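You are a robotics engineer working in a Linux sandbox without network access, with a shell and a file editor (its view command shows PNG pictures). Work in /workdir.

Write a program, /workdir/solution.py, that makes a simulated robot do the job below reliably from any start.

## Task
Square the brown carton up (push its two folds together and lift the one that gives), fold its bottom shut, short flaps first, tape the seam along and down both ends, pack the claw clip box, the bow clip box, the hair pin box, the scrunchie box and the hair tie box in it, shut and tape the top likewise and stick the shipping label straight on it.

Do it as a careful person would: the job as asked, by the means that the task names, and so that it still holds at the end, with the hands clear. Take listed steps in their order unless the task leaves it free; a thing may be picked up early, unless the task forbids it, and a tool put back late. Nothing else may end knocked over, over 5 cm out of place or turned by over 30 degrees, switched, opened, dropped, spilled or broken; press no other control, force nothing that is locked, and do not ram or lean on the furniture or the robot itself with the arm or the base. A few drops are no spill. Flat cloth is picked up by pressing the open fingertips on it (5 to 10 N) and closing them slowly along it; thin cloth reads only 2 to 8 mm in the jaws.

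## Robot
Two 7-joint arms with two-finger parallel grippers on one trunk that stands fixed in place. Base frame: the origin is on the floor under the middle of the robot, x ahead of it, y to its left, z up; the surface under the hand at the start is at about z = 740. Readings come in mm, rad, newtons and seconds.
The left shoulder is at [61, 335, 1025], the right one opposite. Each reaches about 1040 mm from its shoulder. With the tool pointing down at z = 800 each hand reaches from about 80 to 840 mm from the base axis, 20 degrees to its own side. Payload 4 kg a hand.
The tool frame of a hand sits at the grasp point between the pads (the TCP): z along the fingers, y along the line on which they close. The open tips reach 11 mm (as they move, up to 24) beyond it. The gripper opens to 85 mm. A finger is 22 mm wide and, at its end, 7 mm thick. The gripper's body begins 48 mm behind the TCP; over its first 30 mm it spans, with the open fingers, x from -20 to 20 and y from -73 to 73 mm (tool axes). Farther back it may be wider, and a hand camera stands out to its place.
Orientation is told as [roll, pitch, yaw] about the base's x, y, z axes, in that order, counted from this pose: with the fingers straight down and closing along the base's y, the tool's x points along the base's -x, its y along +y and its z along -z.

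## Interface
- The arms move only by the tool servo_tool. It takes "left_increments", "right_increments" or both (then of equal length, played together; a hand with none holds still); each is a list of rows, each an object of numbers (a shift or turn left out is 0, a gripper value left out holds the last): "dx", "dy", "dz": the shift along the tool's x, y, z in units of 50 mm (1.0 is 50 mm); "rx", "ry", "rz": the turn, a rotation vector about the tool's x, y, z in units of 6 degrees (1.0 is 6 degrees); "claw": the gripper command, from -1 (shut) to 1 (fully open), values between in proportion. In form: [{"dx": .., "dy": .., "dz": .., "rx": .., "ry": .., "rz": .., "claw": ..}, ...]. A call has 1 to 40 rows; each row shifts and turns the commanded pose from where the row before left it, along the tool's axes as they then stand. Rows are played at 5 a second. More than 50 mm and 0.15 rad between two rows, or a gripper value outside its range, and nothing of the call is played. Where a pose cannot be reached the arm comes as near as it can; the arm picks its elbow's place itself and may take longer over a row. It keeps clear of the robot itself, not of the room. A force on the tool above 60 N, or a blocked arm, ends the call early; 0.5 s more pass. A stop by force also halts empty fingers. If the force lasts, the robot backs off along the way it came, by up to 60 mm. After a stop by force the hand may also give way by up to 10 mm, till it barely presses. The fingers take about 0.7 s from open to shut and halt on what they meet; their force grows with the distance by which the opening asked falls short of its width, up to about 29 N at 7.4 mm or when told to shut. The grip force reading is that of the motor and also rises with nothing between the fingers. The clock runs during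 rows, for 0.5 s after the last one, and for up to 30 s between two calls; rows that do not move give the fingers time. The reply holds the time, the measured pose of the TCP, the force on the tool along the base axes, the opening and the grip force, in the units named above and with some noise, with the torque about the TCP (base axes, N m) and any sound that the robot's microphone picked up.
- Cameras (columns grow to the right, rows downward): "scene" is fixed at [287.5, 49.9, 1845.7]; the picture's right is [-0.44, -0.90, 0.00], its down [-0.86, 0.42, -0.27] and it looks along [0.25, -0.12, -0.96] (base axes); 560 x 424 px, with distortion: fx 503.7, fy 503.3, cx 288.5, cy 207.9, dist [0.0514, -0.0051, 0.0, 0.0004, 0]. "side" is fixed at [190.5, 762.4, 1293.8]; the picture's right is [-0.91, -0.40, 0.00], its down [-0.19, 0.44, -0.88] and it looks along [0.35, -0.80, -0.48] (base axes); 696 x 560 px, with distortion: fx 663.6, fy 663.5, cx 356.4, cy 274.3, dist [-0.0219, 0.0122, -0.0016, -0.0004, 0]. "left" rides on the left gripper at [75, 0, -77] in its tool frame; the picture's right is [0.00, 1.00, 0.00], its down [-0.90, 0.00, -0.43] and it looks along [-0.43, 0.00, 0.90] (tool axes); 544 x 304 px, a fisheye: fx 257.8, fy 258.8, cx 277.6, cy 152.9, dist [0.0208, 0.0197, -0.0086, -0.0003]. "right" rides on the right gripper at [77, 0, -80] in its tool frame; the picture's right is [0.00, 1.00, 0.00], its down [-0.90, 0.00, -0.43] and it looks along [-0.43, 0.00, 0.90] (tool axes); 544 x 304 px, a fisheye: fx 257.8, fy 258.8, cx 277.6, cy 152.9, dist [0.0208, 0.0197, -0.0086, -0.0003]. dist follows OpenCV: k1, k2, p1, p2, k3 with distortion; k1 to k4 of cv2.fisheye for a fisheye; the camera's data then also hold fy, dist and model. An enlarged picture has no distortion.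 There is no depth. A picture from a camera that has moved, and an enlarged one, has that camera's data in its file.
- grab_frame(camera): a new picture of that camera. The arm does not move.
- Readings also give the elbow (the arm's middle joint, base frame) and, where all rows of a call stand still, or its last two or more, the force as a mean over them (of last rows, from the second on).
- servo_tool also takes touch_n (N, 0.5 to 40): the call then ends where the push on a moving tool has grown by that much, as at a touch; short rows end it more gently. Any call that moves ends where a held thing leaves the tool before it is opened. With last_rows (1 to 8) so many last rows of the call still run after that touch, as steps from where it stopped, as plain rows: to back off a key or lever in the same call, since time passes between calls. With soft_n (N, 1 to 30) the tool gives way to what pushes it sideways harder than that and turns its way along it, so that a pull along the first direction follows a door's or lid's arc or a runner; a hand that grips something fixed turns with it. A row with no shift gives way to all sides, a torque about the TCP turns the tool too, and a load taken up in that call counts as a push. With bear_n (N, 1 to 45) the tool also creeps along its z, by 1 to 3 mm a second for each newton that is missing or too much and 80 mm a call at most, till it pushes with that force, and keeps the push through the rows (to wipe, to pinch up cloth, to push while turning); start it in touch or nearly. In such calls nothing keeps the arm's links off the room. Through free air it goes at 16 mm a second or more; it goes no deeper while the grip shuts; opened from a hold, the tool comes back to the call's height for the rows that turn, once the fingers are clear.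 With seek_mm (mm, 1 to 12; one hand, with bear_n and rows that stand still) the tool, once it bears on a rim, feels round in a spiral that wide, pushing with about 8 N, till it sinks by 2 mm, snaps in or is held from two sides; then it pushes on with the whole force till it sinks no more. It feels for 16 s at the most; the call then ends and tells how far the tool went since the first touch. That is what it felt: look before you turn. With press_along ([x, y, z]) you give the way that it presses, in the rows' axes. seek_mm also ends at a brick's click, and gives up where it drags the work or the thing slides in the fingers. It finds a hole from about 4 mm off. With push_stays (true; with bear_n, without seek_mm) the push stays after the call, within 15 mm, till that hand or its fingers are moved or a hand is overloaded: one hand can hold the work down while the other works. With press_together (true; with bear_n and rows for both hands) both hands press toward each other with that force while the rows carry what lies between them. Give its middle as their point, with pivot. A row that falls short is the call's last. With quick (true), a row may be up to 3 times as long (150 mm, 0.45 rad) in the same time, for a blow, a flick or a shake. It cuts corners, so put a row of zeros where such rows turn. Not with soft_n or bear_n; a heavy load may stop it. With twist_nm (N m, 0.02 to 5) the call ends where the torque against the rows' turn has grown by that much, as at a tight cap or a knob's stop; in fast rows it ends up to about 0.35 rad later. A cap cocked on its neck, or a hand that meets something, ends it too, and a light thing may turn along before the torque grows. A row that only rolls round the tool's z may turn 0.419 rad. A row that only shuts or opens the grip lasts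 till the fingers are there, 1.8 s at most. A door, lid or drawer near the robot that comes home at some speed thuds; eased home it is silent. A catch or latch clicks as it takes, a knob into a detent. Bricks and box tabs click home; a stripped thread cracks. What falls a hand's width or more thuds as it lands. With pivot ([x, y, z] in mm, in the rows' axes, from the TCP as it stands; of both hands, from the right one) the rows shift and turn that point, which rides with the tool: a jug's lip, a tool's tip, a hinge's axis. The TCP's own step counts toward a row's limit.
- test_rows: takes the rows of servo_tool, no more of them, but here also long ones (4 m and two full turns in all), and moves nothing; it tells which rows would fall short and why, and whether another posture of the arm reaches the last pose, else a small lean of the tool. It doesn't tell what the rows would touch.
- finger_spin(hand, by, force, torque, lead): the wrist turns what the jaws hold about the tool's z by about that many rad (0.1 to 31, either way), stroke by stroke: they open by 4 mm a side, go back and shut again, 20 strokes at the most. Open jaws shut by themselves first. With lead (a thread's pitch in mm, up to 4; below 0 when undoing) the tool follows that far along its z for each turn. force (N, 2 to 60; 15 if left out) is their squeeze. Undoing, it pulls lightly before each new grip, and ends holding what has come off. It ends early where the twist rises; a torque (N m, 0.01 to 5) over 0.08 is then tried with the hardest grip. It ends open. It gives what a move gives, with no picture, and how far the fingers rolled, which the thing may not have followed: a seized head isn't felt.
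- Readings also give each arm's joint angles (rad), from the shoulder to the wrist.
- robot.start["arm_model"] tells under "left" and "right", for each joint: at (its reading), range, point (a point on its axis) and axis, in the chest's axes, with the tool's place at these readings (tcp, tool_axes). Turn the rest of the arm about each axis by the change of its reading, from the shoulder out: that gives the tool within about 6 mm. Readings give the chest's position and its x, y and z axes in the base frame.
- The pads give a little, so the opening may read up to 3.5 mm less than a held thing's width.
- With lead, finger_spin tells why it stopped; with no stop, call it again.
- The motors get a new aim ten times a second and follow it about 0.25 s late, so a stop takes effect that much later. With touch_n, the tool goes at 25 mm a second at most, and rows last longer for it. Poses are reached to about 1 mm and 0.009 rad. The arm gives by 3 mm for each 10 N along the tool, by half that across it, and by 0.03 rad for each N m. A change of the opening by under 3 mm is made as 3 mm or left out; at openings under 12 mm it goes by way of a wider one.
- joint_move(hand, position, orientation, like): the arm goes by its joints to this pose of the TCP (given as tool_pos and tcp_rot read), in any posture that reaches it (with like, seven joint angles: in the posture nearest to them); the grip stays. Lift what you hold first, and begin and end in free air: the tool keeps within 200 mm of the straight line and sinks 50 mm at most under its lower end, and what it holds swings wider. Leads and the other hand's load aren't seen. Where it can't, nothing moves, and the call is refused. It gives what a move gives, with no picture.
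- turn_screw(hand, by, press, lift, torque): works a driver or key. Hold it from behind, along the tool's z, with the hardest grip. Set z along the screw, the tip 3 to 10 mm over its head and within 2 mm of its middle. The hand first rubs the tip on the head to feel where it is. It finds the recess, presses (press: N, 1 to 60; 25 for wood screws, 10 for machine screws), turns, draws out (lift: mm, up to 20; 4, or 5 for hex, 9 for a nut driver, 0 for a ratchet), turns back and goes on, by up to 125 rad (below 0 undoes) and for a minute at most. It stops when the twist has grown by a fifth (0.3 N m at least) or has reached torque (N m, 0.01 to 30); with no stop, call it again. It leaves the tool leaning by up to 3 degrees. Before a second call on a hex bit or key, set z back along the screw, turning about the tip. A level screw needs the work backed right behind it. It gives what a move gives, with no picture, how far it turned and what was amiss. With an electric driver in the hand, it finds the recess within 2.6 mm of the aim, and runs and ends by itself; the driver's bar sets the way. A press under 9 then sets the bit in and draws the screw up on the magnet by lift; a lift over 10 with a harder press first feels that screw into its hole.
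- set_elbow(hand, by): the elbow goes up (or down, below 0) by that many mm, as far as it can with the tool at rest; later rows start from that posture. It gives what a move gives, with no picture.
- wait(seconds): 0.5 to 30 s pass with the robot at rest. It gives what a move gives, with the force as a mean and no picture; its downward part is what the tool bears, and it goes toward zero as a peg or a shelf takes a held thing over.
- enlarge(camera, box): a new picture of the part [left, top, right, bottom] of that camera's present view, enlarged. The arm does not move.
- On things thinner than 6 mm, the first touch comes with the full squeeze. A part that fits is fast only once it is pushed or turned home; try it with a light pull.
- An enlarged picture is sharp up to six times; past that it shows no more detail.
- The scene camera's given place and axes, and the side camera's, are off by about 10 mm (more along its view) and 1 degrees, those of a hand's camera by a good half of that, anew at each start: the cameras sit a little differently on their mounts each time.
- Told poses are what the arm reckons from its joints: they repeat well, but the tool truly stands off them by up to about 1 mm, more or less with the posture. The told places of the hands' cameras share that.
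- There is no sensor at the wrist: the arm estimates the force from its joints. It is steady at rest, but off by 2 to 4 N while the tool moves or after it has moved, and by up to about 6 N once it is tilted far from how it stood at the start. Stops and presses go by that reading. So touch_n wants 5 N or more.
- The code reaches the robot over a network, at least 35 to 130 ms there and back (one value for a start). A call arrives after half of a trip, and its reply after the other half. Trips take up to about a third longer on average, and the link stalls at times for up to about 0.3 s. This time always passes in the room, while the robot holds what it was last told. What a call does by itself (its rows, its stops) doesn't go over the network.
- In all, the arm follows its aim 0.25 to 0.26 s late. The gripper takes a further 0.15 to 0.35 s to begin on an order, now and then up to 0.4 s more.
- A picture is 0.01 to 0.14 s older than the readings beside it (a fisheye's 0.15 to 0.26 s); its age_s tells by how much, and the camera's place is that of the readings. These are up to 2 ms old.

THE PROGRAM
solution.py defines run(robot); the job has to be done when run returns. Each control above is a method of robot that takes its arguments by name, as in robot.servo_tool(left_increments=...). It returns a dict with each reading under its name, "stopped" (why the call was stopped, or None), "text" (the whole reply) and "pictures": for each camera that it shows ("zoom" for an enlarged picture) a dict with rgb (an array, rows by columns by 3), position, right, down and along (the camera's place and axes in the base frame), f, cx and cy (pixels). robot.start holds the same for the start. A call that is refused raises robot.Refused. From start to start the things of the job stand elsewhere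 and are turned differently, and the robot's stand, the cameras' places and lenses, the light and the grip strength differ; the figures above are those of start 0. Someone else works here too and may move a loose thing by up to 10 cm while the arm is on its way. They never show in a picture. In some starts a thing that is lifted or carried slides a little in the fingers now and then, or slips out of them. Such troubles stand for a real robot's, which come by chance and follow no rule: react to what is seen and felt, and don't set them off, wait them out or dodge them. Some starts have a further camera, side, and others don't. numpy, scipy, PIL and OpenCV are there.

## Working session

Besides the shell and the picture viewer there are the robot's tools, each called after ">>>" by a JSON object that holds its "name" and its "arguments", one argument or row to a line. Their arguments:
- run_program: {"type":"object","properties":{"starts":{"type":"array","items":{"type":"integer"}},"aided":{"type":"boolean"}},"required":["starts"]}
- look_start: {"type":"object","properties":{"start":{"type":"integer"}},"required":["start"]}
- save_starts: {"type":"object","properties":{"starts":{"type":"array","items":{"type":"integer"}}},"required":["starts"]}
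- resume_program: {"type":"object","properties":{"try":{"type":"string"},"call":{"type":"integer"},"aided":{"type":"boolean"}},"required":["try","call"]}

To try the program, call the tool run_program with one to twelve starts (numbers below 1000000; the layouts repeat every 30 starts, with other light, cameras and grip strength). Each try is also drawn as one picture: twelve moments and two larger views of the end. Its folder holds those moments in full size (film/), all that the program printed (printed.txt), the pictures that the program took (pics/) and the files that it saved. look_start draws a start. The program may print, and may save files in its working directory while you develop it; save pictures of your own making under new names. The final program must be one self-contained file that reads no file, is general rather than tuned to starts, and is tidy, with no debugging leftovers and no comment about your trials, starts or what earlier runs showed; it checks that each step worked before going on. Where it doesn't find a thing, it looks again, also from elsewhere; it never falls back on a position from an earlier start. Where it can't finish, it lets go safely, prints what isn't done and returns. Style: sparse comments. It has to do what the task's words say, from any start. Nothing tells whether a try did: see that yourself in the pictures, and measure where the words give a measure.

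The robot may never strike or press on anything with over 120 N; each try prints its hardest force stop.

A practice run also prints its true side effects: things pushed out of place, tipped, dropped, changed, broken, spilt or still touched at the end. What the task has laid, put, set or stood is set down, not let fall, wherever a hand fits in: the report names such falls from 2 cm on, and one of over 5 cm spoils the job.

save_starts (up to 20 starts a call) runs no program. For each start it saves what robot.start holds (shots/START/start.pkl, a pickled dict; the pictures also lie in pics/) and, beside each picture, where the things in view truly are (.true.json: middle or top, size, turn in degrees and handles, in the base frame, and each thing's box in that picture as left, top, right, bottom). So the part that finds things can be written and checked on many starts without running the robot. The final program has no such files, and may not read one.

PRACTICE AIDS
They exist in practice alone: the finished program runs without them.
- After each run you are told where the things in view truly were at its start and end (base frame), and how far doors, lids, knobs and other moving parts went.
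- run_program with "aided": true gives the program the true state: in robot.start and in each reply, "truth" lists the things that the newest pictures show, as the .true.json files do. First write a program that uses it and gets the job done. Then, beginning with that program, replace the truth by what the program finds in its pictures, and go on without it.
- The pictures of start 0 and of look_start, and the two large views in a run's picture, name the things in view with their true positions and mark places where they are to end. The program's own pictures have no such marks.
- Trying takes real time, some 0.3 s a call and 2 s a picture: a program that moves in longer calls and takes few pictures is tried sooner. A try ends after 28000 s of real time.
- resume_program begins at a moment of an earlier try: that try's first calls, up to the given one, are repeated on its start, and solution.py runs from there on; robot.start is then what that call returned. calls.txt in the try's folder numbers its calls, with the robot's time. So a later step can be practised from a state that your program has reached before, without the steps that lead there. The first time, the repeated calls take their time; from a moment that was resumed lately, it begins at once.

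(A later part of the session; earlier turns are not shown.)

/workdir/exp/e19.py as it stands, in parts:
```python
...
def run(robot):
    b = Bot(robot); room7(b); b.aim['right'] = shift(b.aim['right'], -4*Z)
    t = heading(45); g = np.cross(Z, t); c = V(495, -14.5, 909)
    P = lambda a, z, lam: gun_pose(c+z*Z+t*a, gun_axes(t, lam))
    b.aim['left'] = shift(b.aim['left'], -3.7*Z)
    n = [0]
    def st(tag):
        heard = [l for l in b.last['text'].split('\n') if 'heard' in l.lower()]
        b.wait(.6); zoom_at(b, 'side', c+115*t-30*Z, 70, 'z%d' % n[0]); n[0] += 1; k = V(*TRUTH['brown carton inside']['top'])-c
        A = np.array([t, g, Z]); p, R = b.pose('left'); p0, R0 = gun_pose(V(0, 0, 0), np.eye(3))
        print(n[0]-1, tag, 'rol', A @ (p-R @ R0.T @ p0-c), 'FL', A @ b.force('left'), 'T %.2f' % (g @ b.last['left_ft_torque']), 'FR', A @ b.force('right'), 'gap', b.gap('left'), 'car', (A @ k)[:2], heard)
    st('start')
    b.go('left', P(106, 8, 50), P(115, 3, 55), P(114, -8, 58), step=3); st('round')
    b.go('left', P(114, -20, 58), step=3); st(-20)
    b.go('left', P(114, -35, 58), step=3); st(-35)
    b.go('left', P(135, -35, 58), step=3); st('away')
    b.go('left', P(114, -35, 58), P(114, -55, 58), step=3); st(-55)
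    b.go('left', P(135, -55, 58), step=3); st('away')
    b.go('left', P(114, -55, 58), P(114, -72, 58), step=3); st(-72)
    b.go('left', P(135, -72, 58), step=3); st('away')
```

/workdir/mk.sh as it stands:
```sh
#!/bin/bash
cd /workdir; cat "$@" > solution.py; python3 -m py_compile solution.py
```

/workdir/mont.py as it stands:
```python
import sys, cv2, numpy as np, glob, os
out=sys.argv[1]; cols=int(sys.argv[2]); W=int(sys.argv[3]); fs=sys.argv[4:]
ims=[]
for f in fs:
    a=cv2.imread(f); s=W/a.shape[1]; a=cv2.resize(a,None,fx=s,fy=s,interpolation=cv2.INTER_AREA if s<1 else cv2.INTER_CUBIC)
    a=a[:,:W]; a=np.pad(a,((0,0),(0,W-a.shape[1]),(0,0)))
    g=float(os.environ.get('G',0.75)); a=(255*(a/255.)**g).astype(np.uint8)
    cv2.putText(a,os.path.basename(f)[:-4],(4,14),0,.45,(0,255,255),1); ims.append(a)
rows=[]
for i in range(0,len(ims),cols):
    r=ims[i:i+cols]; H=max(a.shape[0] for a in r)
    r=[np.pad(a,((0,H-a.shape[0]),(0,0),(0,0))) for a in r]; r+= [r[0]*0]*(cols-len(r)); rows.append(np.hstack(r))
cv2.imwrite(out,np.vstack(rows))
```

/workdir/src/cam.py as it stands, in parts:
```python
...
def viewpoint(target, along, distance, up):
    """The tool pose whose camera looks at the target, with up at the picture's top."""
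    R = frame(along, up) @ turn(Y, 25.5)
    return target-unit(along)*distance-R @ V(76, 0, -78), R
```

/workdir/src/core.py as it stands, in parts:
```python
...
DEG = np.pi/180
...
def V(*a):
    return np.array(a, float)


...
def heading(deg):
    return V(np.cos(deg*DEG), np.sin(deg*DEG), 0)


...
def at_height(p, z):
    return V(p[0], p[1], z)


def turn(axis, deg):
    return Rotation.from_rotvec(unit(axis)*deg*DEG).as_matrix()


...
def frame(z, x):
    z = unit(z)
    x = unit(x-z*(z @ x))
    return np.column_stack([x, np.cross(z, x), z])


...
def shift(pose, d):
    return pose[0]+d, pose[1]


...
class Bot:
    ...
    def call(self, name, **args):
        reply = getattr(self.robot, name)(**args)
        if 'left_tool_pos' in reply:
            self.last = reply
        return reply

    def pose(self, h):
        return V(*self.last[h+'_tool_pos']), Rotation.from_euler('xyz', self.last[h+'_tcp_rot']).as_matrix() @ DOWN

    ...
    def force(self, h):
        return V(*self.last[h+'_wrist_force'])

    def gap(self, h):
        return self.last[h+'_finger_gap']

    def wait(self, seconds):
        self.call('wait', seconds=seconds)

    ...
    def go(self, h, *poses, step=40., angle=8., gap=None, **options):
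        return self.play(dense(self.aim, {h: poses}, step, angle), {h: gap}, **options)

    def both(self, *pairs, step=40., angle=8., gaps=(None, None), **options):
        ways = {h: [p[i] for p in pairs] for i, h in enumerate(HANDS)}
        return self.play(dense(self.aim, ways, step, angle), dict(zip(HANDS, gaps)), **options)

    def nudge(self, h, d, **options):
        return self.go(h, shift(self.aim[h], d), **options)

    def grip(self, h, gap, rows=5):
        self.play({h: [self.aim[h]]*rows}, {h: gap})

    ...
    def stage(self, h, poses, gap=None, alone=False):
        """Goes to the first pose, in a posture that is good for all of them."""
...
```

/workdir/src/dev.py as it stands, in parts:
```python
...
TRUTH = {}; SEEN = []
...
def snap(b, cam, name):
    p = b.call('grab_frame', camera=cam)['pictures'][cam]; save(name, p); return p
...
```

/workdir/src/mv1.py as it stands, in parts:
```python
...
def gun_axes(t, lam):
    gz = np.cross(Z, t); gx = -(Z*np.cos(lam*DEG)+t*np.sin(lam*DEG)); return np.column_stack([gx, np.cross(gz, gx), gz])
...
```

>>> {"name": "resume_program", "arguments": {
  "try": "027_start7",
  "call": 224,
  "aided": true
}}

```text
start 7: the program ran to its end; ended at 400 s after 35 calls; force stops 0; side effects: ct carton back bottom is still touched; ct gun is still touched; picture: runs/031_start7/film.png
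truly, at the start (base frame, mm): brown carton middle [469.0, 49.0, 742.0], turned -96.0 degrees; claw clip box middle [562.0, -418.0, 761.0], turned -171.0 degrees; brown carton inside top [430.0, 54.0, 818.0], turned -96.0 degrees; bow clip box middle [464.0, -428.0, 757.0], turned -176.0 degrees; hair pin box middle [557.0, -350.0, 754.0], turned -175.0 degrees; scrunchie box middle [446.0, -326.0, 761.0], turned -169.0 degrees; hair tie box middle [548.0, -287.0, 758.0], turned -172.0 degrees; shipping label middle [531.0, 478.0, 815.0], turned -97.0 degrees; white order tray middle [506.0, -358.0, 747.0], turned -173.0 degrees; brown carton left wall middle [472.0, 79.0, 748.0], turned to 2.0 degrees (shut 90.0, open 0.0); brown carton left bottom flap middle [393.0, 88.0, 748.0], turned to 0.0 degrees (shut 90.0, open 0.0); brown carton front bottom flap middle [386.0, 59.0, 742.0], turned to 0.0 degrees (shut 90.0, open 0.0); brown carton left top flap middle [552.0, 70.0, 748.0], turned to 0.0 degrees (shut 90.0, open 0.0); brown carton front top flap middle [552.0, 40.0, 742.0], turned to 0.0 degrees (shut 90.0, open 0.0); brown carton back wall middle [452.0, -100.0, 751.0], turned to 178.0 degrees (shut 90.0, open 0.0); brown carton back bottom flap middle [369.0, -90.0, 751.0], turned to 0.0 degrees (shut 90.0, open 0.0)
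truly, at the end (base frame, mm): brown carton middle [444.0, 40.0, 861.0], turned -135.0 degrees; claw clip box middle [562.0, -418.0, 761.0], turned -171.0 degrees; brown carton inside top [498.0, -15.0, 901.0], turned -135.0 degrees; bow clip box middle [464.0, -428.0, 757.0], turned -176.0 degrees; hair pin box middle [557.0, -350.0, 754.0], turned -175.0 degrees; scrunchie box middle [446.0, -326.0, 761.0], turned -169.0 degrees; hair tie box middle [548.0, -287.0, 758.0], turned -172.0 degrees; shipping label middle [531.0, 478.0, 815.0], turned -97.0 degrees; brown carton back bottom flap middle [525.0, -42.0, 907.0], turned to 89.9 degrees (shut 90.0, open 0.0); blue tape gun middle [660.0, 150.0, 958.0], turned -135.0 degrees; brown carton back wall middle [552.0, -69.0, 861.0], turned to 89.8 degrees (shut 90.0, open 0.0); brown carton left bottom flap middle [547.0, 33.0, 903.0], turned to 89.7 degrees (shut 90.0, open 0.0); brown carton right bottom flap middle [449.0, -63.0, 903.0], turned to 89.7 degrees (shut 90.0, open 0.0); brown carton front bottom flap middle [470.0, 12.0, 907.0], turned to 90.0 degrees (shut 90.0, open 0.0); brown carton left wall middle [574.0, 60.0, 861.0], turned to 90.2 degrees (shut 90.0, open 0.0); brown carton right wall middle [422.0, -90.0, 861.0], turned to 90.2 degrees (shut 90.0, open 0.0)
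truly, parts that move: brown carton left wall turns from 90 (shut) to 0 (open) degrees: 2 at the start, 2 to 90.2 on the way, 90.2 at the end; brown carton left bottom flap turns from 90 (shut) to 0 (open) degrees: 0 at the start, 0 to 89.7 on the way, 89.7 at the end; brown carton front bottom flap turns from 90 (shut) to 0 (open) degrees: 0 at the start, 0 to 90.1 on the way, 90 at the end; brown carton left top flap turns from 90 (shut) to 0 (open) degrees: 0 at the start, 0 to 0 on the way, 0 at the end; brown carton front top flap turns from 90 (shut) to 0 (open) degrees: 0 at the start, 0 to 0 on the way, 0 at the end; brown carton back wall turns from 90 (shut) to 0 (open) degrees: 178 at the start, 89.8 to 178 on the way, 89.8 at the end; brown carton back bottom flap turns from 90 (shut) to 0 (open) degrees: 0 at the start, 0 to 90 on the way, 89.9 at the end; brown carton right bottom flap turns from 90 (shut) to 0 (open) degrees: 89.7 at the start, 89.7 to 89.7 on the way, 89.7 at the end
0 start rol [93.8  0.1 10.1] FL [-3.  -2.3  1.5] T -0.46 FR [-1.  -3.8  6.1] gap 22.1 car [ 1.8 -2.5] []
1 round rol [118.7  -1.1  -8.2] FL [ 2.5 -2.1 -2.4] T -1.07 FR [-1.5 -3.7  6.3] gap 22.1 car [ 1.8 -2.5] ['heard: rip']
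2 -20 rol [118.5  -0.7 -19.7] FL [-0.6 -1.2 -1.2] T -1.27 FR [-1.6 -3.8  6.2] gap 22.1 car [ 1.8 -2.5] []
3 -35 rol [118.4  -0.4 -33.8] FL [ 2.1 -2.5 -2.8] T -1.09 FR [-1.6 -3.8  6.3] gap 22.1 car [ 1.8 -2.5] []
4 away rol [136.   -0.1 -32.4] FL [-1.5 -1.2 -0.1] T -0.81 FR [-1.3 -3.7  6.2] gap 22.1 car [ 1.8 -2.5] []
5 -55 rol [118.4  -0.1 -53.1] FL [ 1.7 -0.7 -2.1] T -1.03 FR [-1.5 -3.7  6.2] gap 22.1 car [ 1.8 -2.5] []
6 away rol [136.7  -0.  -52.1] FL [ 0.1  0.3 -2.6] T -0.73 FR [-1.5 -3.7  6.3] gap 22.1 car [ 1.8 -2.5] []
7 -72 rol [118.4  -0.7 -70. ] FL [ 1.3 -1.3 -2.7] T -0.98 FR [-1.6 -3.8  6.3] gap 22.1 car [ 1.8 -2.5] []
8 away rol [135.9  -0.3 -67.7] FL [-0.5 -2.5 -2.9] T -0.71 FR [-1.3 -3.7  6.2] gap 22.1 car [ 1.8 -2.5] []
```

```bash
cd /workdir/runs/031_start7 && python3 ../../mont.py ../../tmp/m.png 4 420 z1.png z2.png z3.png z4.png z5.png z6.png z7.png z8.png
```

```text
(no output)
```

View /workdir/tmp/m.png

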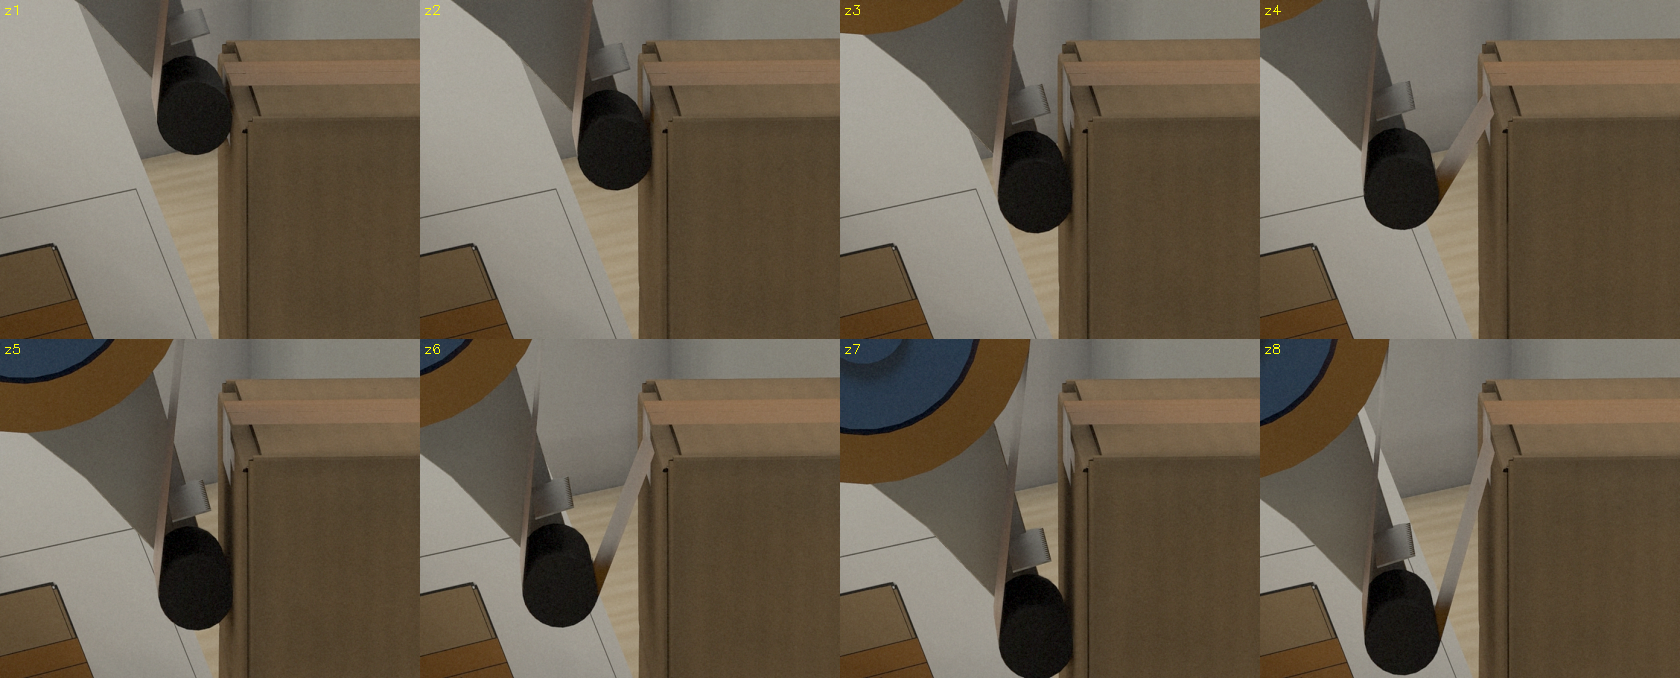

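```bash
cd /workdir && python3 - <<'EOF'
s = open('exp/e19.py').read()
i = s.index("    st('start')")
s = s[:i] + '''    b.nudge('right', -4*Z, step=2); st('start')
    b.go('left', P(106, 8, 50), P(115, 3, 55), P(114, -8, 60), step=3); st('round')
    z = -8
    for a in (110, 106, 102, 98):
        b.go('left', P(a, z, 60), P(a, z-15, 60), step=3); z -= 15; st(a)
        b.go('left', P(135, z, 60), step=4); st('away'); b.go('left', P(120, z, 60), step=4)
'''
open('exp/e19.py', 'w').write(s)
EOF
./mk.sh src/core.py src/cam.py src/dev.py src/mv1.py exp/e19.py
```

```text
(no output)
```

>>> {"name": "resume_program", "arguments": {
  "try": "027_start7",
  "call": 224,
  "aided": true
}}

```text
start 7: the program ran to its end; ended at 413 s after 44 calls; force stops 0; side effects: ct carton back bottom is still touched; ct gun is still touched; picture: runs/032_start7/film.png
truly, at the start (base frame, mm): brown carton middle [469.0, 49.0, 742.0], turned -96.0 degrees; claw clip box middle [562.0, -418.0, 761.0], turned -171.0 degrees; brown carton inside top [430.0, 54.0, 818.0], turned -96.0 degrees; bow clip box middle [464.0, -428.0, 757.0], turned -176.0 degrees; hair pin box middle [557.0, -350.0, 754.0], turned -175.0 degrees; scrunchie box middle [446.0, -326.0, 761.0], turned -169.0 degrees; hair tie box middle [548.0, -287.0, 758.0], turned -172.0 degrees; shipping label middle [531.0, 478.0, 815.0], turned -97.0 degrees; white order tray middle [506.0, -358.0, 747.0], turned -173.0 degrees; brown carton left wall middle [472.0, 79.0, 748.0], turned to 2.0 degrees (shut 90.0, open 0.0); brown carton left bottom flap middle [393.0, 88.0, 748.0], turned to 0.0 degrees (shut 90.0, open 0.0); brown carton front bottom flap middle [386.0, 59.0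, 742.0], turned to 0.0 degrees (shut 90.0, open 0.0); brown carton left top flap middle [552.0, 70.0, 748.0], turned to 0.0 degrees (shut 90.0, open 0.0); brown carton front top flap middle [552.0, 40.0, 742.0], turned to 0.0 degrees (shut 90.0, open 0.0); brown carton back wall middle [452.0, -100.0, 751.0], turned to 178.0 degrees (shut 90.0, open 0.0); brown carton back bottom flap middle [369.0, -90.0, 751.0], turned to 0.0 degrees (shut 90.0, open 0.0)
truly, at the end (base frame, mm): brown carton middle [444.0, 40.0, 861.0], turned -135.0 degrees; claw clip box middle [562.0, -418.0, 761.0], turned -171.0 degrees; brown carton inside top [497.0, -15.0, 901.0], turned -135.0 degrees; bow clip box middle [464.0, -428.0, 757.0], turned -176.0 degrees; hair pin box middle [557.0, -350.0, 754.0], turned -175.0 degrees; scrunchie box middle [446.0, -326.0, 761.0], turned -169.0 degrees; hair tie box middle [548.0, -287.0, 758.0], turned -172.0 degrees; shipping label middle [531.0, 478.0, 815.0], turned -97.0 degrees; brown carton back bottom flap middle [525.0, -42.0, 907.0], turned to 89.9 degrees (shut 90.0, open 0.0); blue tape gun middle [652.0, 143.0, 956.0], turned -135.0 degrees; brown carton back wall middle [552.0, -69.0, 861.0], turned to 89.8 degrees (shut 90.0, open 0.0); brown carton left bottom flap middle [547.0, 33.0, 903.0], turned to 89.7 degrees (shut 90.0, open 0.0); brown carton right bottom flap middle [449.0, -63.0, 903.0], turned to 89.7 degrees (shut 90.0, open 0.0); brown carton front bottom flap middle [470.0, 13.0, 907.0], turned to 89.9 degrees (shut 90.0, open 0.0); brown carton left wall middle [574.0, 60.0, 861.0], turned to 90.2 degrees (shut 90.0, open 0.0); brown carton right wall middle [422.0, -90.0, 861.0], turned to 90.2 degrees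 (shut 90.0, open 0.0)
truly, parts that move: brown carton left wall turns from 90 (shut) to 0 (open) degrees: 2 at the start, 2 to 90.2 on the way, 90.2 at the end; brown carton left bottom flap turns from 90 (shut) to 0 (open) degrees: 0 at the start, 0 to 89.7 on the way, 89.7 at the end; brown carton front bottom flap turns from 90 (shut) to 0 (open) degrees: 0 at the start, 0 to 90 on the way, 89.9 at the end; brown carton left top flap turns from 90 (shut) to 0 (open) degrees: 0 at the start, 0 to 0 on the way, 0 at the end; brown carton front top flap turns from 90 (shut) to 0 (open) degrees: 0 at the start, 0 to 0 on the way, 0 at the end; brown carton back wall turns from 90 (shut) to 0 (open) degrees: 178 at the start, 89.8 to 178 on the way, 89.8 at the end; brown carton back bottom flap turns from 90 (shut) to 0 (open) degrees: 0 at the start, 0 to 89.9 on the way, 89.9 at the end; brown carton right bottom flap turns from 90 (shut) to 0 (open) degrees: 89.7 at the start, 89.7 to 89.7 on the way, 89.7 at the end
0 start rol [93.7  0.2 10.2] FL [-2.8 -2.3  1.4] T -0.47 FR [-2.1 -4.9 11.8] gap 22.1 car [ 2.5 -1.8] []
1 round rol [119.   -0.2  -8.1] FL [ 1.1 -2.6 -2.2] T -1.23 FR [-2.8 -3.6 12.3] gap 22.1 car [ 2.5 -1.8] ['heard: rip']
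2 110 rol [117.4  -0.4 -23.1] FL [ 4.2 -0.1  0.7] T -1.43 FR [-2.7 -3.7 12.4] gap 22.3 car [ 2.5 -1.8] ['heard: rip']
3 away rol [135.9  -0.4 -19.8] FL [-0.9 -2.1 -3. ] T -0.71 FR [-2.5 -3.6 12.2] gap 22.3 car [ 2.5 -1.8] []
4 106 rol [114.   -0.7 -37.7] FL [ 4.9 -0.5 -1.3] T -1.41 FR [-2.9 -3.7 12.4] gap 22.8 car [ 1.8 -2.5] ['heard: rip']
5 away rol [135.9  -0.2 -34.4] FL [ 0.6  0.4 -1.2] T -0.78 FR [-2.7 -3.7 12.3] gap 22.8 car [ 1.8 -2.5] []
6 102 rol [110.7   0.2 -52.3] FL [ 6.8 -2.3 -2.1] T -1.46 FR [-3.  -3.7 12.4] gap 23.3 car [ 1.1 -1.8] []
7 away rol [136.   -0.7 -48.6] FL [-1.1 -1.7 -2. ] T -0.87 FR [-2.5 -3.7 12.3] gap 23.3 car [ 1.1 -1.8] []
8 98 rol [107.5  -0.6 -66.8] FL [ 6.4 -1.9 -2.6] T -1.41 FR [-3.  -3.7 12.4] gap 23.5 car [ 1.1 -1.8] []
9 away rol [136.2  -0.3 -64.3] FL [-1.8 -0.8 -3.9] T -0.66 FR [-2.7 -3.7 12.3] gap 23.5 car [ 1.1 -1.8] []
```

```bash
cd /workdir/runs/032_start7 && python3 ../../mont.py ../../tmp/m.png 4 420 z2.png z3.png z4.png z5.png z6.png z7.png z8.png z9.png
```

```text
(no output)
```

View /workdir/tmp/m.png

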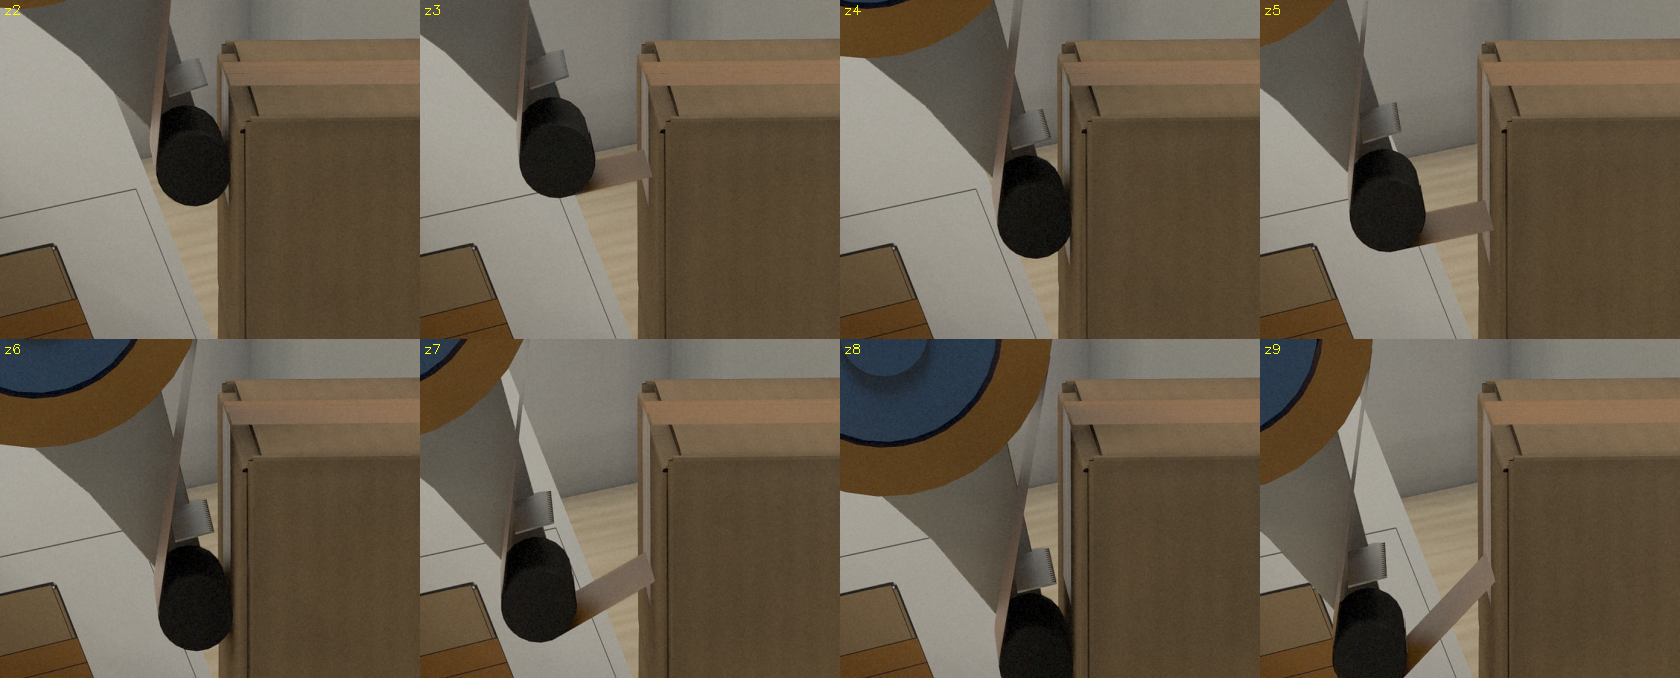

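```bash
cd /workdir
cat > exp/e20.py <<'EOF'
def run(robot):
    b = Bot(robot)
    b.both((b.aim['left'], b.aim['right']), gaps=(0, 0)); b.wait(2)
    print('GRIP', b.last['left_grip_force'], b.last['right_grip_force'], b.gap('left'))
EOF
./mk.sh src/core.py exp/e20.py
```

```text
(no output)
```

>>> {"name": "run_program", "arguments": {
  "starts": [1,2,3,7]
}}

```text
start 1: the program ran to its end; ended at 4 s after 2 calls; force stops 0; side effects: none; picture: runs/033_start1/film.png
truly, at the start (base frame, mm): brown carton middle [383.0, -13.0, 742.0], turned -76.0 degrees; claw clip box middle [395.0, -437.0, 761.0], turned 43.0 degrees; brown carton inside top [345.0, -22.0, 818.0], turned -76.0 degrees; bow clip box middle [470.0, -375.0, 757.0], turned 38.0 degrees; hair pin box middle [436.0, -491.0, 754.0], turned 39.0 degrees; scrunchie box middle [543.0, -449.0, 761.0], turned 45.0 degrees; hair tie box middle [480.0, -538.0, 758.0], turned 42.0 degrees; shipping label middle [467.0, 376.0, 815.0], turned -100.0 degrees; white order tray middle [474.0, -456.0, 747.0], turned 41.0 degrees; carton leaflet middle [733.0, -28.0, 873.0], turned -77.0 degrees; brown carton left top flap middle [454.0, 35.0, 748.0], turned to 0.0 degrees (shut 90.0, open 0.0); brown carton front top flap middle [464.0, 7.0, 742.0], turned to 0.0 degrees (shut 90.0, open 0.0); brown carton back top flap middle [500.0, -139.0, 751.0], turned to 0.0 degrees (shut 90.0, open 0.0); brown carton left wall middle [376.0, 16.0, 748.0], turned to 2.0 degrees (shut 90.0, open 0.0); brown carton right top flap middle [504.0, -169.0, 744.0], turned to -0.0 degrees (shut 90.0, open 0.0); brown carton back wall middle [419.0, -159.0, 751.0], turned to 178.0 degrees (shut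 90.0, open 0.0)
truly, at the end (base frame, mm): brown carton middle [383.0, -13.0, 742.0], turned -76.0 degrees; claw clip box middle [395.0, -437.0, 761.0], turned 43.0 degrees; brown carton inside top [345.0, -22.0, 818.0], turned -76.0 degrees; bow clip box middle [470.0, -375.0, 757.0], turned 38.0 degrees; hair pin box middle [436.0, -491.0, 754.0], turned 39.0 degrees; scrunchie box middle [543.0, -449.0, 761.0], turned 45.0 degrees; hair tie box middle [480.0, -538.0, 758.0], turned 42.0 degrees; shipping label middle [467.0, 376.0, 815.0], turned -100.0 degrees; white order tray middle [474.0, -456.0, 747.0], turned 41.0 degrees; carton leaflet middle [733.0, -28.0, 873.0], turned -77.0 degrees; brown carton left top flap middle [454.0, 35.0, 748.0], turned to 0.0 degrees (shut 90.0, open 0.0); brown carton front top flap middle [464.0, 7.0, 742.0], turned to 0.0 degrees (shut 90.0, open 0.0); brown carton back top flap middle [500.0, -139.0, 751.0], turned to 0.0 degrees (shut 90.0, open 0.0); brown carton left wall middle [376.0, 16.0, 748.0], turned to 2.0 degrees (shut 90.0, open 0.0); brown carton right top flap middle [504.0, -169.0, 744.0], turned to -0.0 degrees (shut 90.0, open 0.0); brown carton back wall middle [419.0, -159.0, 751.0], turned to 178.0 degrees (shut 90.0, open 0.0)
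truly, parts that move: brown carton left top flap turns from 90 (shut) to 0 (open) degrees: 0 at the start, 0 to 0 on the way, 0 at the end; brown carton front top flap turns from 90 (shut) to 0 (open) degrees: 0 at the start, 0 to 0 on the way, 0 at the end; brown carton back top flap turns from 90 (shut) to 0 (open) degrees: 0 at the start, 0 to 0 on the way, 0 at the end; brown carton left wall turns from 90 (shut) to 0 (open) degrees: 2 at the start, 2 to 2 on the way, 2 at the end; brown carton right top flap turns from 90 (shut) to 0 (open) degrees: -0 at the start, -0 to -0 on the way, -0 at the end; brown carton back wall turns from 90 (shut) to 0 (open) degrees: 178 at the start, 178 to 178 on the way, 178 at the end
GRIP 15.6 15.7 0.0

start 2: the program ran to its end; ended at 4 s after 2 calls; force stops 0; side effects: none; picture: runs/033_start2/film.png
truly, at the start (base frame, mm): brown carton middle [441.0, -56.0, 742.0], turned -131.0 degrees; claw clip box middle [390.0, -412.0, 761.0], turned 58.0 degrees; brown carton inside top [411.0, -30.0, 818.0], turned -131.0 degrees; bow clip box middle [446.0, -331.0, 757.0], turned 53.0 degrees; hair pin box middle [445.0, -453.0, 754.0], turned 54.0 degrees; scrunchie box middle [536.0, -384.0, 761.0], turned 60.0 degrees; hair tie box middle [499.0, -487.0, 758.0], turned 57.0 degrees; shipping label middle [471.0, 407.0, 815.0], turned -112.0 degrees; brown carton left bottom flap middle [400.0, 19.0, 748.0], turned to 0.0 degrees (shut 90.0, open 0.0); brown carton front bottom flap middle [378.0, -1.0, 742.0], turned to 0.0 degrees (shut 90.0, open 0.0); brown carton left wall middle [461.0, -33.0, 748.0], turned to 2.0 degrees (shut 90.0, open 0.0); white order tray middle [472.0, -408.0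, 747.0], turned 56.0 degrees; brown carton back bottom flap middle [280.0, -115.0, 751.0], turned to 0.0 degrees (shut 90.0, open 0.0); brown carton left top flap middle [522.0, -85.0, 748.0], turned to 0.0 degrees (shut 90.0, open 0.0); brown carton back wall middle [344.0, -170.0, 751.0], turned to 178.0 degrees (shut 90.0, open 0.0); brown carton front top flap middle [505.0, -110.0, 742.0], turned to 0.0 degrees (shut 90.0, open 0.0)
truly, at the end (base frame, mm): brown carton middle [441.0, -56.0, 742.0], turned -131.0 degrees; claw clip box middle [390.0, -412.0, 761.0], turned 58.0 degrees; brown carton inside top [411.0, -30.0, 818.0], turned -131.0 degrees; bow clip box middle [446.0, -331.0, 757.0], turned 53.0 degrees; hair pin box middle [445.0, -453.0, 754.0], turned 54.0 degrees; scrunchie box middle [536.0, -384.0, 761.0], turned 60.0 degrees; hair tie box middle [499.0, -487.0, 758.0], turned 57.0 degrees; shipping label middle [471.0, 407.0, 815.0], turned -112.0 degrees; brown carton left bottom flap middle [400.0, 19.0, 748.0], turned to 0.0 degrees (shut 90.0, open 0.0); brown carton front bottom flap middle [378.0, -1.0, 742.0], turned to 0.0 degrees (shut 90.0, open 0.0); brown carton left wall middle [461.0, -33.0, 748.0], turned to 2.0 degrees (shut 90.0, open 0.0); white order tray middle [472.0, -408.0, 747.0], turned 56.0 degrees; brown carton back bottom flap middle [280.0, -115.0, 751.0], turned to 0.0 degrees (shut 90.0, open 0.0); brown carton left top flap middle [522.0, -85.0, 748.0], turned to 0.0 degrees (shut 90.0, open 0.0); brown carton back wall middle [344.0, -170.0, 751.0], turned to 178.0 degrees (shut 90.0, open 0.0); brown carton front top flap middle [505.0, -110.0, 742.0], turned to 0.0 degrees (shut 90.0, open 0.0)
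truly, parts that move: brown carton left bottom flap turns from 90 (shut) to 0 (open) degrees: 0 at the start, 0 to 0 on the way, 0 at the end; brown carton front bottom flap turns from 90 (shut) to 0 (open) degrees: 0 at the start, 0 to 0 on the way, 0 at the end; brown carton left wall turns from 90 (shut) to 0 (open) degrees: 2 at the start, 2 to 2 on the way, 2 at the end; brown carton back bottom flap turns from 90 (shut) to 0 (open) degrees: 0 at the start, 0 to 0 on the way, 0 at the end; brown carton left top flap turns from 90 (shut) to 0 (open) degrees: 0 at the start, 0 to 0 on the way, 0 at the end; brown carton back wall turns from 90 (shut) to 0 (open) degrees: 178 at the start, 178 to 178 on the way, 178 at the end; brown carton front top flap turns from 90 (shut) to 0 (open) degrees: 0 at the start, 0 to 0 on the way, 0 at the end
GRIP 31.5 33.3 0.0

start 3: the program ran to its end; ended at 4 s after 2 calls; force stops 0; side effects: none; picture: runs/033_start3/film.png
truly, at the start (base frame, mm): brown carton middle [474.0, -54.0, 742.0], turned -96.0 degrees; claw clip box middle [339.0, -457.0, 761.0], turned 77.0 degrees; brown carton inside top [435.0, -50.0, 818.0], turned -96.0 degrees; bow clip box middle [367.0, -363.0, 757.0], turned 72.0 degrees; hair pin box middle [404.0, -479.0, 754.0], turned 73.0 degrees; scrunchie box middle [469.0, -384.0, 761.0], turned 79.0 degrees; hair tie box middle [466.0, -494.0, 758.0], turned 76.0 degrees; shipping label middle [509.0, 334.0, 815.0], turned -81.0 degrees; brown carton left wall middle [477.0, -24.0, 748.0], turned to 2.0 degrees (shut 90.0, open 0.0); brown carton left bottom flap middle [398.0, -16.0, 748.0], turned to 0.0 degrees (shut 90.0, open 0.0); blue tape gun middle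 [484.0, 188.0, 769.0], turned 1.0 degrees; brown carton left top flap middle [557.0, -32.0, 748.0], turned to 0.0 degrees (shut 90.0, open 0.0); brown carton front bottom flap middle [391.0, -46.0, 742.0], turned to 0.0 degrees (shut 90.0, open 0.0); brown carton front top flap middle [558.0, -62.0, 742.0], turned to 0.0 degrees (shut 90.0, open 0.0); white order tray middle [416.0, -428.0, 747.0], turned 75.0 degrees; brown carton back wall middle [460.0, -203.0, 751.0], turned to 178.0 degrees (shut 90.0, open 0.0)
truly, at the end (base frame, mm): brown carton middle [474.0, -54.0, 742.0], turned -96.0 degrees; claw clip box middle [339.0, -457.0, 761.0], turned 77.0 degrees; brown carton inside top [435.0, -50.0, 818.0], turned -96.0 degrees; bow clip box middle [367.0, -363.0, 757.0], turned 72.0 degrees; hair pin box middle [404.0, -479.0, 754.0], turned 73.0 degrees; scrunchie box middle [469.0, -384.0, 761.0], turned 79.0 degrees; hair tie box middle [466.0, -494.0, 758.0], turned 76.0 degrees; shipping label middle [509.0, 334.0, 815.0], turned -81.0 degrees; brown carton left wall middle [477.0, -24.0, 748.0], turned to 2.0 degrees (shut 90.0, open 0.0); brown carton left bottom flap middle [398.0, -16.0, 748.0], turned to 0.0 degrees (shut 90.0, open 0.0); blue tape gun middle [484.0, 188.0, 769.0], turned 1.0 degrees; brown carton left top flap middle [557.0, -32.0, 748.0], turned to 0.0 degrees (shut 90.0, open 0.0); brown carton front bottom flap middle [391.0, -46.0, 742.0], turned to 0.0 degrees (shut 90.0, open 0.0); brown carton front top flap middle [558.0, -62.0, 742.0], turned to 0.0 degrees (shut 90.0, open 0.0); white order tray middle [416.0, -428.0, 747.0], turned 75.0 degrees; brown carton back wall middle [460.0, -203.0, 751.0], turned to 178.0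 degrees (shut 90.0, open 0.0)
truly, parts that move: brown carton left wall turns from 90 (shut) to 0 (open) degrees: 2 at the start, 2 to 2 on the way, 2 at the end; brown carton left bottom flap turns from 90 (shut) to 0 (open) degrees: 0 at the start, 0 to 0 on the way, 0 at the end; brown carton left top flap turns from 90 (shut) to 0 (open) degrees: 0 at the start, 0 to 0 on the way, 0 at the end; brown carton front bottom flap turns from 90 (shut) to 0 (open) degrees: 0 at the start, 0 to 0 on the way, 0 at the end; brown carton front top flap turns from 90 (shut) to 0 (open) degrees: 0 at the start, 0 to 0 on the way, 0 at the end; brown carton back wall turns from 90 (shut) to 0 (open) degrees: 178 at the start, 178 to 178 on the way, 178 at the end
GRIP 30.9 30.3 0.0

start 7: the program ran to its end; ended at 4 s after 2 calls; force stops 0; side effects: none; picture: runs/033_start7/film.png
truly, at the start (base frame, mm): brown carton middle [469.0, 49.0, 742.0], turned -96.0 degrees; claw clip box middle [562.0, -418.0, 761.0], turned -171.0 degrees; brown carton inside top [430.0, 54.0, 818.0], turned -96.0 degrees; bow clip box middle [464.0, -428.0, 757.0], turned -176.0 degrees; hair pin box middle [557.0, -350.0, 754.0], turned -175.0 degrees; scrunchie box middle [446.0, -326.0, 761.0], turned -169.0 degrees; hair tie box middle [548.0, -287.0, 758.0], turned -172.0 degrees; shipping label middle [531.0, 478.0, 815.0], turned -97.0 degrees; white order tray middle [506.0, -358.0, 747.0], turned -173.0 degrees; brown carton left wall middle [472.0, 79.0, 748.0], turned to 2.0 degrees (shut 90.0, open 0.0); brown carton left bottom flap middle [393.0, 88.0, 748.0], turned to 0.0 degrees (shut 90.0, open 0.0); brown carton front bottom flap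 middle [386.0, 59.0, 742.0], turned to 0.0 degrees (shut 90.0, open 0.0); brown carton left top flap middle [552.0, 70.0, 748.0], turned to 0.0 degrees (shut 90.0, open 0.0); brown carton front top flap middle [552.0, 40.0, 742.0], turned to 0.0 degrees (shut 90.0, open 0.0); brown carton back wall middle [452.0, -100.0, 751.0], turned to 178.0 degrees (shut 90.0, open 0.0); brown carton back bottom flap middle [369.0, -90.0, 751.0], turned to 0.0 degrees (shut 90.0, open 0.0)
truly, at the end (base frame, mm): brown carton middle [469.0, 49.0, 742.0], turned -96.0 degrees; claw clip box middle [562.0, -418.0, 761.0], turned -171.0 degrees; brown carton inside top [430.0, 54.0, 818.0], turned -96.0 degrees; bow clip box middle [464.0, -428.0, 757.0], turned -176.0 degrees; hair pin box middle [557.0, -350.0, 754.0], turned -175.0 degrees; scrunchie box middle [446.0, -326.0, 761.0], turned -169.0 degrees; hair tie box middle [548.0, -287.0, 758.0], turned -172.0 degrees; shipping label middle [531.0, 478.0, 815.0], turned -97.0 degrees; white order tray middle [506.0, -358.0, 747.0], turned -173.0 degrees; brown carton left wall middle [472.0, 79.0, 748.0], turned to 2.0 degrees (shut 90.0, open 0.0); brown carton left bottom flap middle [393.0, 88.0, 748.0], turned to 0.0 degrees (shut 90.0, open 0.0); brown carton front bottom flap middle [386.0, 59.0, 742.0], turned to 0.0 degrees (shut 90.0, open 0.0); brown carton left top flap middle [552.0, 70.0, 748.0], turned to 0.0 degrees (shut 90.0, open 0.0); brown carton front top flap middle [552.0, 40.0, 742.0], turned to 0.0 degrees (shut 90.0, open 0.0); brown carton back wall middle [452.0, -100.0, 751.0], turned to 178.0 degrees (shut 90.0, open 0.0); brown carton back bottom flap middle [369.0, -90.0, 751.0], turned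 to 0.0 degrees (shut 90.0, open 0.0)
truly, parts that move: brown carton left wall turns from 90 (shut) to 0 (open) degrees: 2 at the start, 2 to 2 on the way, 2 at the end; brown carton left bottom flap turns from 90 (shut) to 0 (open) degrees: 0 at the start, 0 to 0 on the way, 0 at the end; brown carton front bottom flap turns from 90 (shut) to 0 (open) degrees: 0 at the start, 0 to 0 on the way, 0 at the end; brown carton left top flap turns from 90 (shut) to 0 (open) degrees: 0 at the start, 0 to 0 on the way, 0 at the end; brown carton front top flap turns from 90 (shut) to 0 (open) degrees: 0 at the start, 0 to 0 on the way, 0 at the end; brown carton back wall turns from 90 (shut) to 0 (open) degrees: 178 at the start, 178 to 178 on the way, 178 at the end; brown carton back bottom flap turns from 90 (shut) to 0 (open) degrees: 0 at the start, 0 to 0 on the way, 0 at the end
GRIP 21.3 23.0 0.0
```

```bash
cd /workdir && cat > exp/e21.py <<'EOF'
def gun_pose(roller, G, slant=20):
    gx, gy, gz = G.T; s = slant*DEG
    return roller+G @ V(-181, 30, 3), frame(gx*np.sin(s)-gz*np.cos(s), gx)
def run(robot):
    b = Bot(robot); b.room.wall = -535
    b.stage('right', [(V(450, -330, 1050), b.aim['right'][1])])
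    b.stage('left', [viewpoint(V(480, 230, 740), -Z, 380, X)]); snap(b, 'left', 'l0')
    G = TRUTH['blue tape gun']; G0 = turn(Z, G['yaw']); roller = at_height(G['handles'][0], 769)+G0 @ V(237.5, -30, 0)
    R0 = gun_pose(V(0, 0, 0), np.eye(3))[1]
    def sag(tag):
        b.call('grab_frame', camera='left'); G = TRUTH['blue tape gun']; p, R = b.pose('left'); A = R @ R0.T
        h, m = (V(*G['handles'][0])-p) @ A, (V(*G['centre'])-p) @ A; s = np.arctan2(h[2]-m[2], m[0]-h[0])/DEG
        print(tag, 'h', h, 'm', m, 'sag %.1f' % s, b.gap('left'), b.last['left_grip_force']); return s
    A = gun_pose(roller, G0); edge = roller+G0 @ V(0, 112, -29)
    def rolled(a, lift):
        S = turn(G0[:, 0], -a); return gun_pose(edge+S @ (roller-edge)+lift*Z, S @ G0)
    rise = [rolled(a, 1+a/25) for a in range(5, 61, 5)]+[rolled(60, 150)]
    t = heading(30); g = np.cross(Z, t); spot = at_height(roller, 752.5)+V(-150, -90, 0)
    P = lambda z, s=0: gun_pose(spot+z*Z, gun_axes(t, 45), 20+s)
    b.stage('left', [shift(A, 220*Z), A]+rise+[P(200), P(0)], 55, alone=True)
    b.go('left', shift(A, 40*Z)); b.go('left', A, step=12); b.grip('left', 0); sag('grip')
    b.go('left', *rise, step=20)
    for k in range(2):
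        b.go('left', P(200), step=25, angle=5); s = sag('hang')
        b.go('left', P(15, s), step=20); out = []
        for z in (10, 0, -5, -10, -15, -20, -25, 10):
            b.go('left', P(z, s), step=3); b.wait(.6); out.append('%d: %.1f %.2f %.1f' % (z, b.force('left')[2], g @ b.last['left_ft_torque'], b.gap('left')))
        print(' | '.join(out)); sag('after'); snap(b, 'side', 's%d' % k)
        b.go('left', P(200, s), step=25)
        if k == 0: b.go('left', shift(A, 250*Z), step=25, angle=5); b.grip('left', 19.5); sag('level'); b.grip('left', 0); snap(b, 'left', 'l1'); snap(b, 'side', 's2')
EOF
./mk.sh src/core.py src/cam.py src/dev.py src/mv1.py exp/e21.py
```

```text
(no output)
```

>>> {"name": "run_program", "arguments": {
  "starts": [1],
  "aided": true
}}

```text
start 1: the program crashed; ended at 21 s after 10 calls; force stops 0; side effects: ct gun was pushed out of place; ct gun is still touched; picture: runs/034_start1/film.png
truly, at the start (base frame, mm): brown carton middle [383.0, -13.0, 742.0], turned -76.0 degrees; claw clip box middle [395.0, -437.0, 761.0], turned 43.0 degrees; brown carton inside top [345.0, -22.0, 818.0], turned -76.0 degrees; bow clip box middle [470.0, -375.0, 757.0], turned 38.0 degrees; hair pin box middle [436.0, -491.0, 754.0], turned 39.0 degrees; scrunchie box middle [543.0, -449.0, 761.0], turned 45.0 degrees; hair tie box middle [480.0, -538.0, 758.0], turned 42.0 degrees; shipping label middle [467.0, 376.0, 815.0], turned -100.0 degrees; white order tray middle [474.0, -456.0, 747.0], turned 41.0 degrees; carton leaflet middle [733.0, -28.0, 873.0], turned -77.0 degrees; brown carton left top flap middle [454.0, 35.0, 748.0], turned to 0.0 degrees (shut 90.0, open 0.0); brown carton front top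 flap middle [464.0, 7.0, 742.0], turned to 0.0 degrees (shut 90.0, open 0.0); brown carton back top flap middle [500.0, -139.0, 751.0], turned to 0.0 degrees (shut 90.0, open 0.0); brown carton left wall middle [376.0, 16.0, 748.0], turned to 2.0 degrees (shut 90.0, open 0.0); brown carton right top flap middle [504.0, -169.0, 744.0], turned to -0.0 degrees (shut 90.0, open 0.0); brown carton back wall middle [419.0, -159.0, 751.0], turned to 178.0 degrees (shut 90.0, open 0.0)
truly, at the end (base frame, mm): brown carton middle [383.0, -13.0, 742.0], turned -76.0 degrees; claw clip box middle [395.0, -437.0, 761.0], turned 43.0 degrees; brown carton inside top [345.0, -22.0, 818.0], turned -76.0 degrees; bow clip box middle [470.0, -375.0, 757.0], turned 38.0 degrees; hair pin box middle [436.0, -491.0, 754.0], turned 39.0 degrees; scrunchie box middle [543.0, -449.0, 761.0], turned 45.0 degrees; hair tie box middle [480.0, -538.0, 758.0], turned 42.0 degrees; shipping label middle [467.0, 376.0, 815.0], turned -100.0 degrees; blue tape gun middle [419.0, 204.0, 784.0], turned -7.0 degrees; brown carton left top flap middle [454.0, 35.0, 748.0], turned to 0.0 degrees (shut 90.0, open 0.0); brown carton left wall middle [376.0, 16.0, 748.0], turned to 2.0 degrees (shut 90.0, open 0.0); brown carton front top flap middle [464.0, 7.0, 742.0], turned to 0.0 degrees (shut 90.0, open 0.0); brown carton left bottom flap middle [298.0, -3.0, 748.0], turned to 0.0 degrees (shut 90.0, open 0.0); label feeder middle [501.0, 371.0, 793.0], turned -100.0 degrees; brown carton front bottom flap middle [302.0, -33.0, 742.0], turned to 0.0 degrees (shut 90.0, open 0.0); white order tray middle [474.0, -456.0, 747.0], turned 41.0 degrees
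truly, parts that move: brown carton left top flap turns from 90 (shut) to 0 (open) degrees: 0 at the start, 0 to 0 on the way, 0 at the end; brown carton front top flap turns from 90 (shut) to 0 (open) degrees: 0 at the start, 0 to 0 on the way, 0 at the end; brown carton back top flap turns from 90 (shut) to 0 (open) degrees: 0 at the start, 0 to 0 on the way, 0 at the end; brown carton left wall turns from 90 (shut) to 0 (open) degrees: 2 at the start, 2 to 2 on the way, 2 at the end; brown carton right top flap turns from 90 (shut) to 0 (open) degrees: -0 at the start, -0 to -0 on the way, -0 at the end; brown carton back wall turns from 90 (shut) to 0 (open) degrees: 178 at the start, 178 to 178 on the way, 178 at the end; brown carton right wall turns from 90 (shut) to 0 (open) degrees: 2 at the start, 2 to 2 on the way, 2 at the end; brown carton right bottom flap turns from 90 (shut) to 0 (open) degrees: -0 at the start, -0 to -0 on the way, -0 at the end
    joint_move left t=13 [-0.51, 0.89, -2.02, 2.13, 1.13, 1.56, -1.67]
    stage left margin -599 [-0.51, 0.89, -2.02, 2.13, 1.13, 1.56, -1.67]
grip h [-55.6   0.1  -2.9] m [38.1 17.1 -2.9] sag 0.0 22.1 19.8
Traceback (most recent call last):
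  File "solution.py", line 467, in run
    b.go('left', *rise, step=20)
    ~~~~^^^^^^^^^^^^^^^^^^^^^^^^
  File "solution.py", line 231, in go
    return self.play(dense(self.aim, {h: poses}, step, angle), {h: gap}, **options)
           ~~~~~~~~~^^^^^^^^^^^^^^^^^^^^^^^^^^^^^^^^^^^^^^^^^^^^^^^^^^^^^^^^^^^^^^^
  File "solution.py", line 227, in play
    raise Failed(trouble)
<run_path>.Failed: left hand out of reach, approached as far as the arm can: row 4 (row 4: joint 4 at its end (1 is at the shoulder); short by 8.0 mm and 0.087 rad)
```

```bash
cd /workdir && python3 - <<'EOF'
s = open('exp/e21.py').read()
i = s.index("    A = gun_pose(roller, G0); edge")
s = s[:i] + '''    A = gun_pose(roller, G0, 8)
    t = heading(30); g = np.cross(Z, t); spot = at_height(roller, 752.5)+V(-100, -90, 0)
    P = lambda z, s=18: gun_pose(spot+z*Z, gun_axes(t, 45), 20+s)
    b.stage('left', [shift(A, 220*Z), A, shift(A, 300*Z), P(200), P(0)], 55, alone=True)
    b.go('left', shift(A, 40*Z)); b.go('left', A, step=12); b.grip('left', 0); sag('grip'); snap(b, 'left', 'l0')
    for k in range(4): b.nudge('left', 35*Z, step=8); sag('lift')
    b.go('left', shift(A, 300*Z), step=20); s = sag('up'); snap(b, 'left', 'l1'); snap(b, 'side', 's2')
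    b.go('left', P(200, s), step=25, angle=5); s = sag('hang'); snap(b, 'left', 'l2')
    b.go('left', P(20, s), step=20); out = []
    for z in (15, 5, 0, -5, -10, -15, -20, -25, -30, 10):
        b.go('left', P(z, s), step=3); b.wait(.6); out.append('%d: %.1f %.2f %.1f' % (z, b.force('left')[2], g @ b.last['left_ft_torque'], b.gap('left')))
    print(' | '.join(out)); sag('after'); snap(b, 'side', 's0')
    b.go('left', P(200, s), step=25); b.go('left', shift(A, 300*Z), step=25, angle=5); sag('level'); b.go('left', shift(A, 120*Z), step=20)
    b.go('left', shift(A, 1*Z), step=6); sag('down'); b.grip('left', 50); b.nudge('left', 150*Z); snap(b, 'left', 'l3'); print(TRUTH['blue tape gun'], G)
'''
open('exp/e21.py', 'w').write(s)
EOF
./mk.sh src/core.py src/cam.py src/dev.py src/mv1.py exp/e21.py
```

```text
(no output)
```

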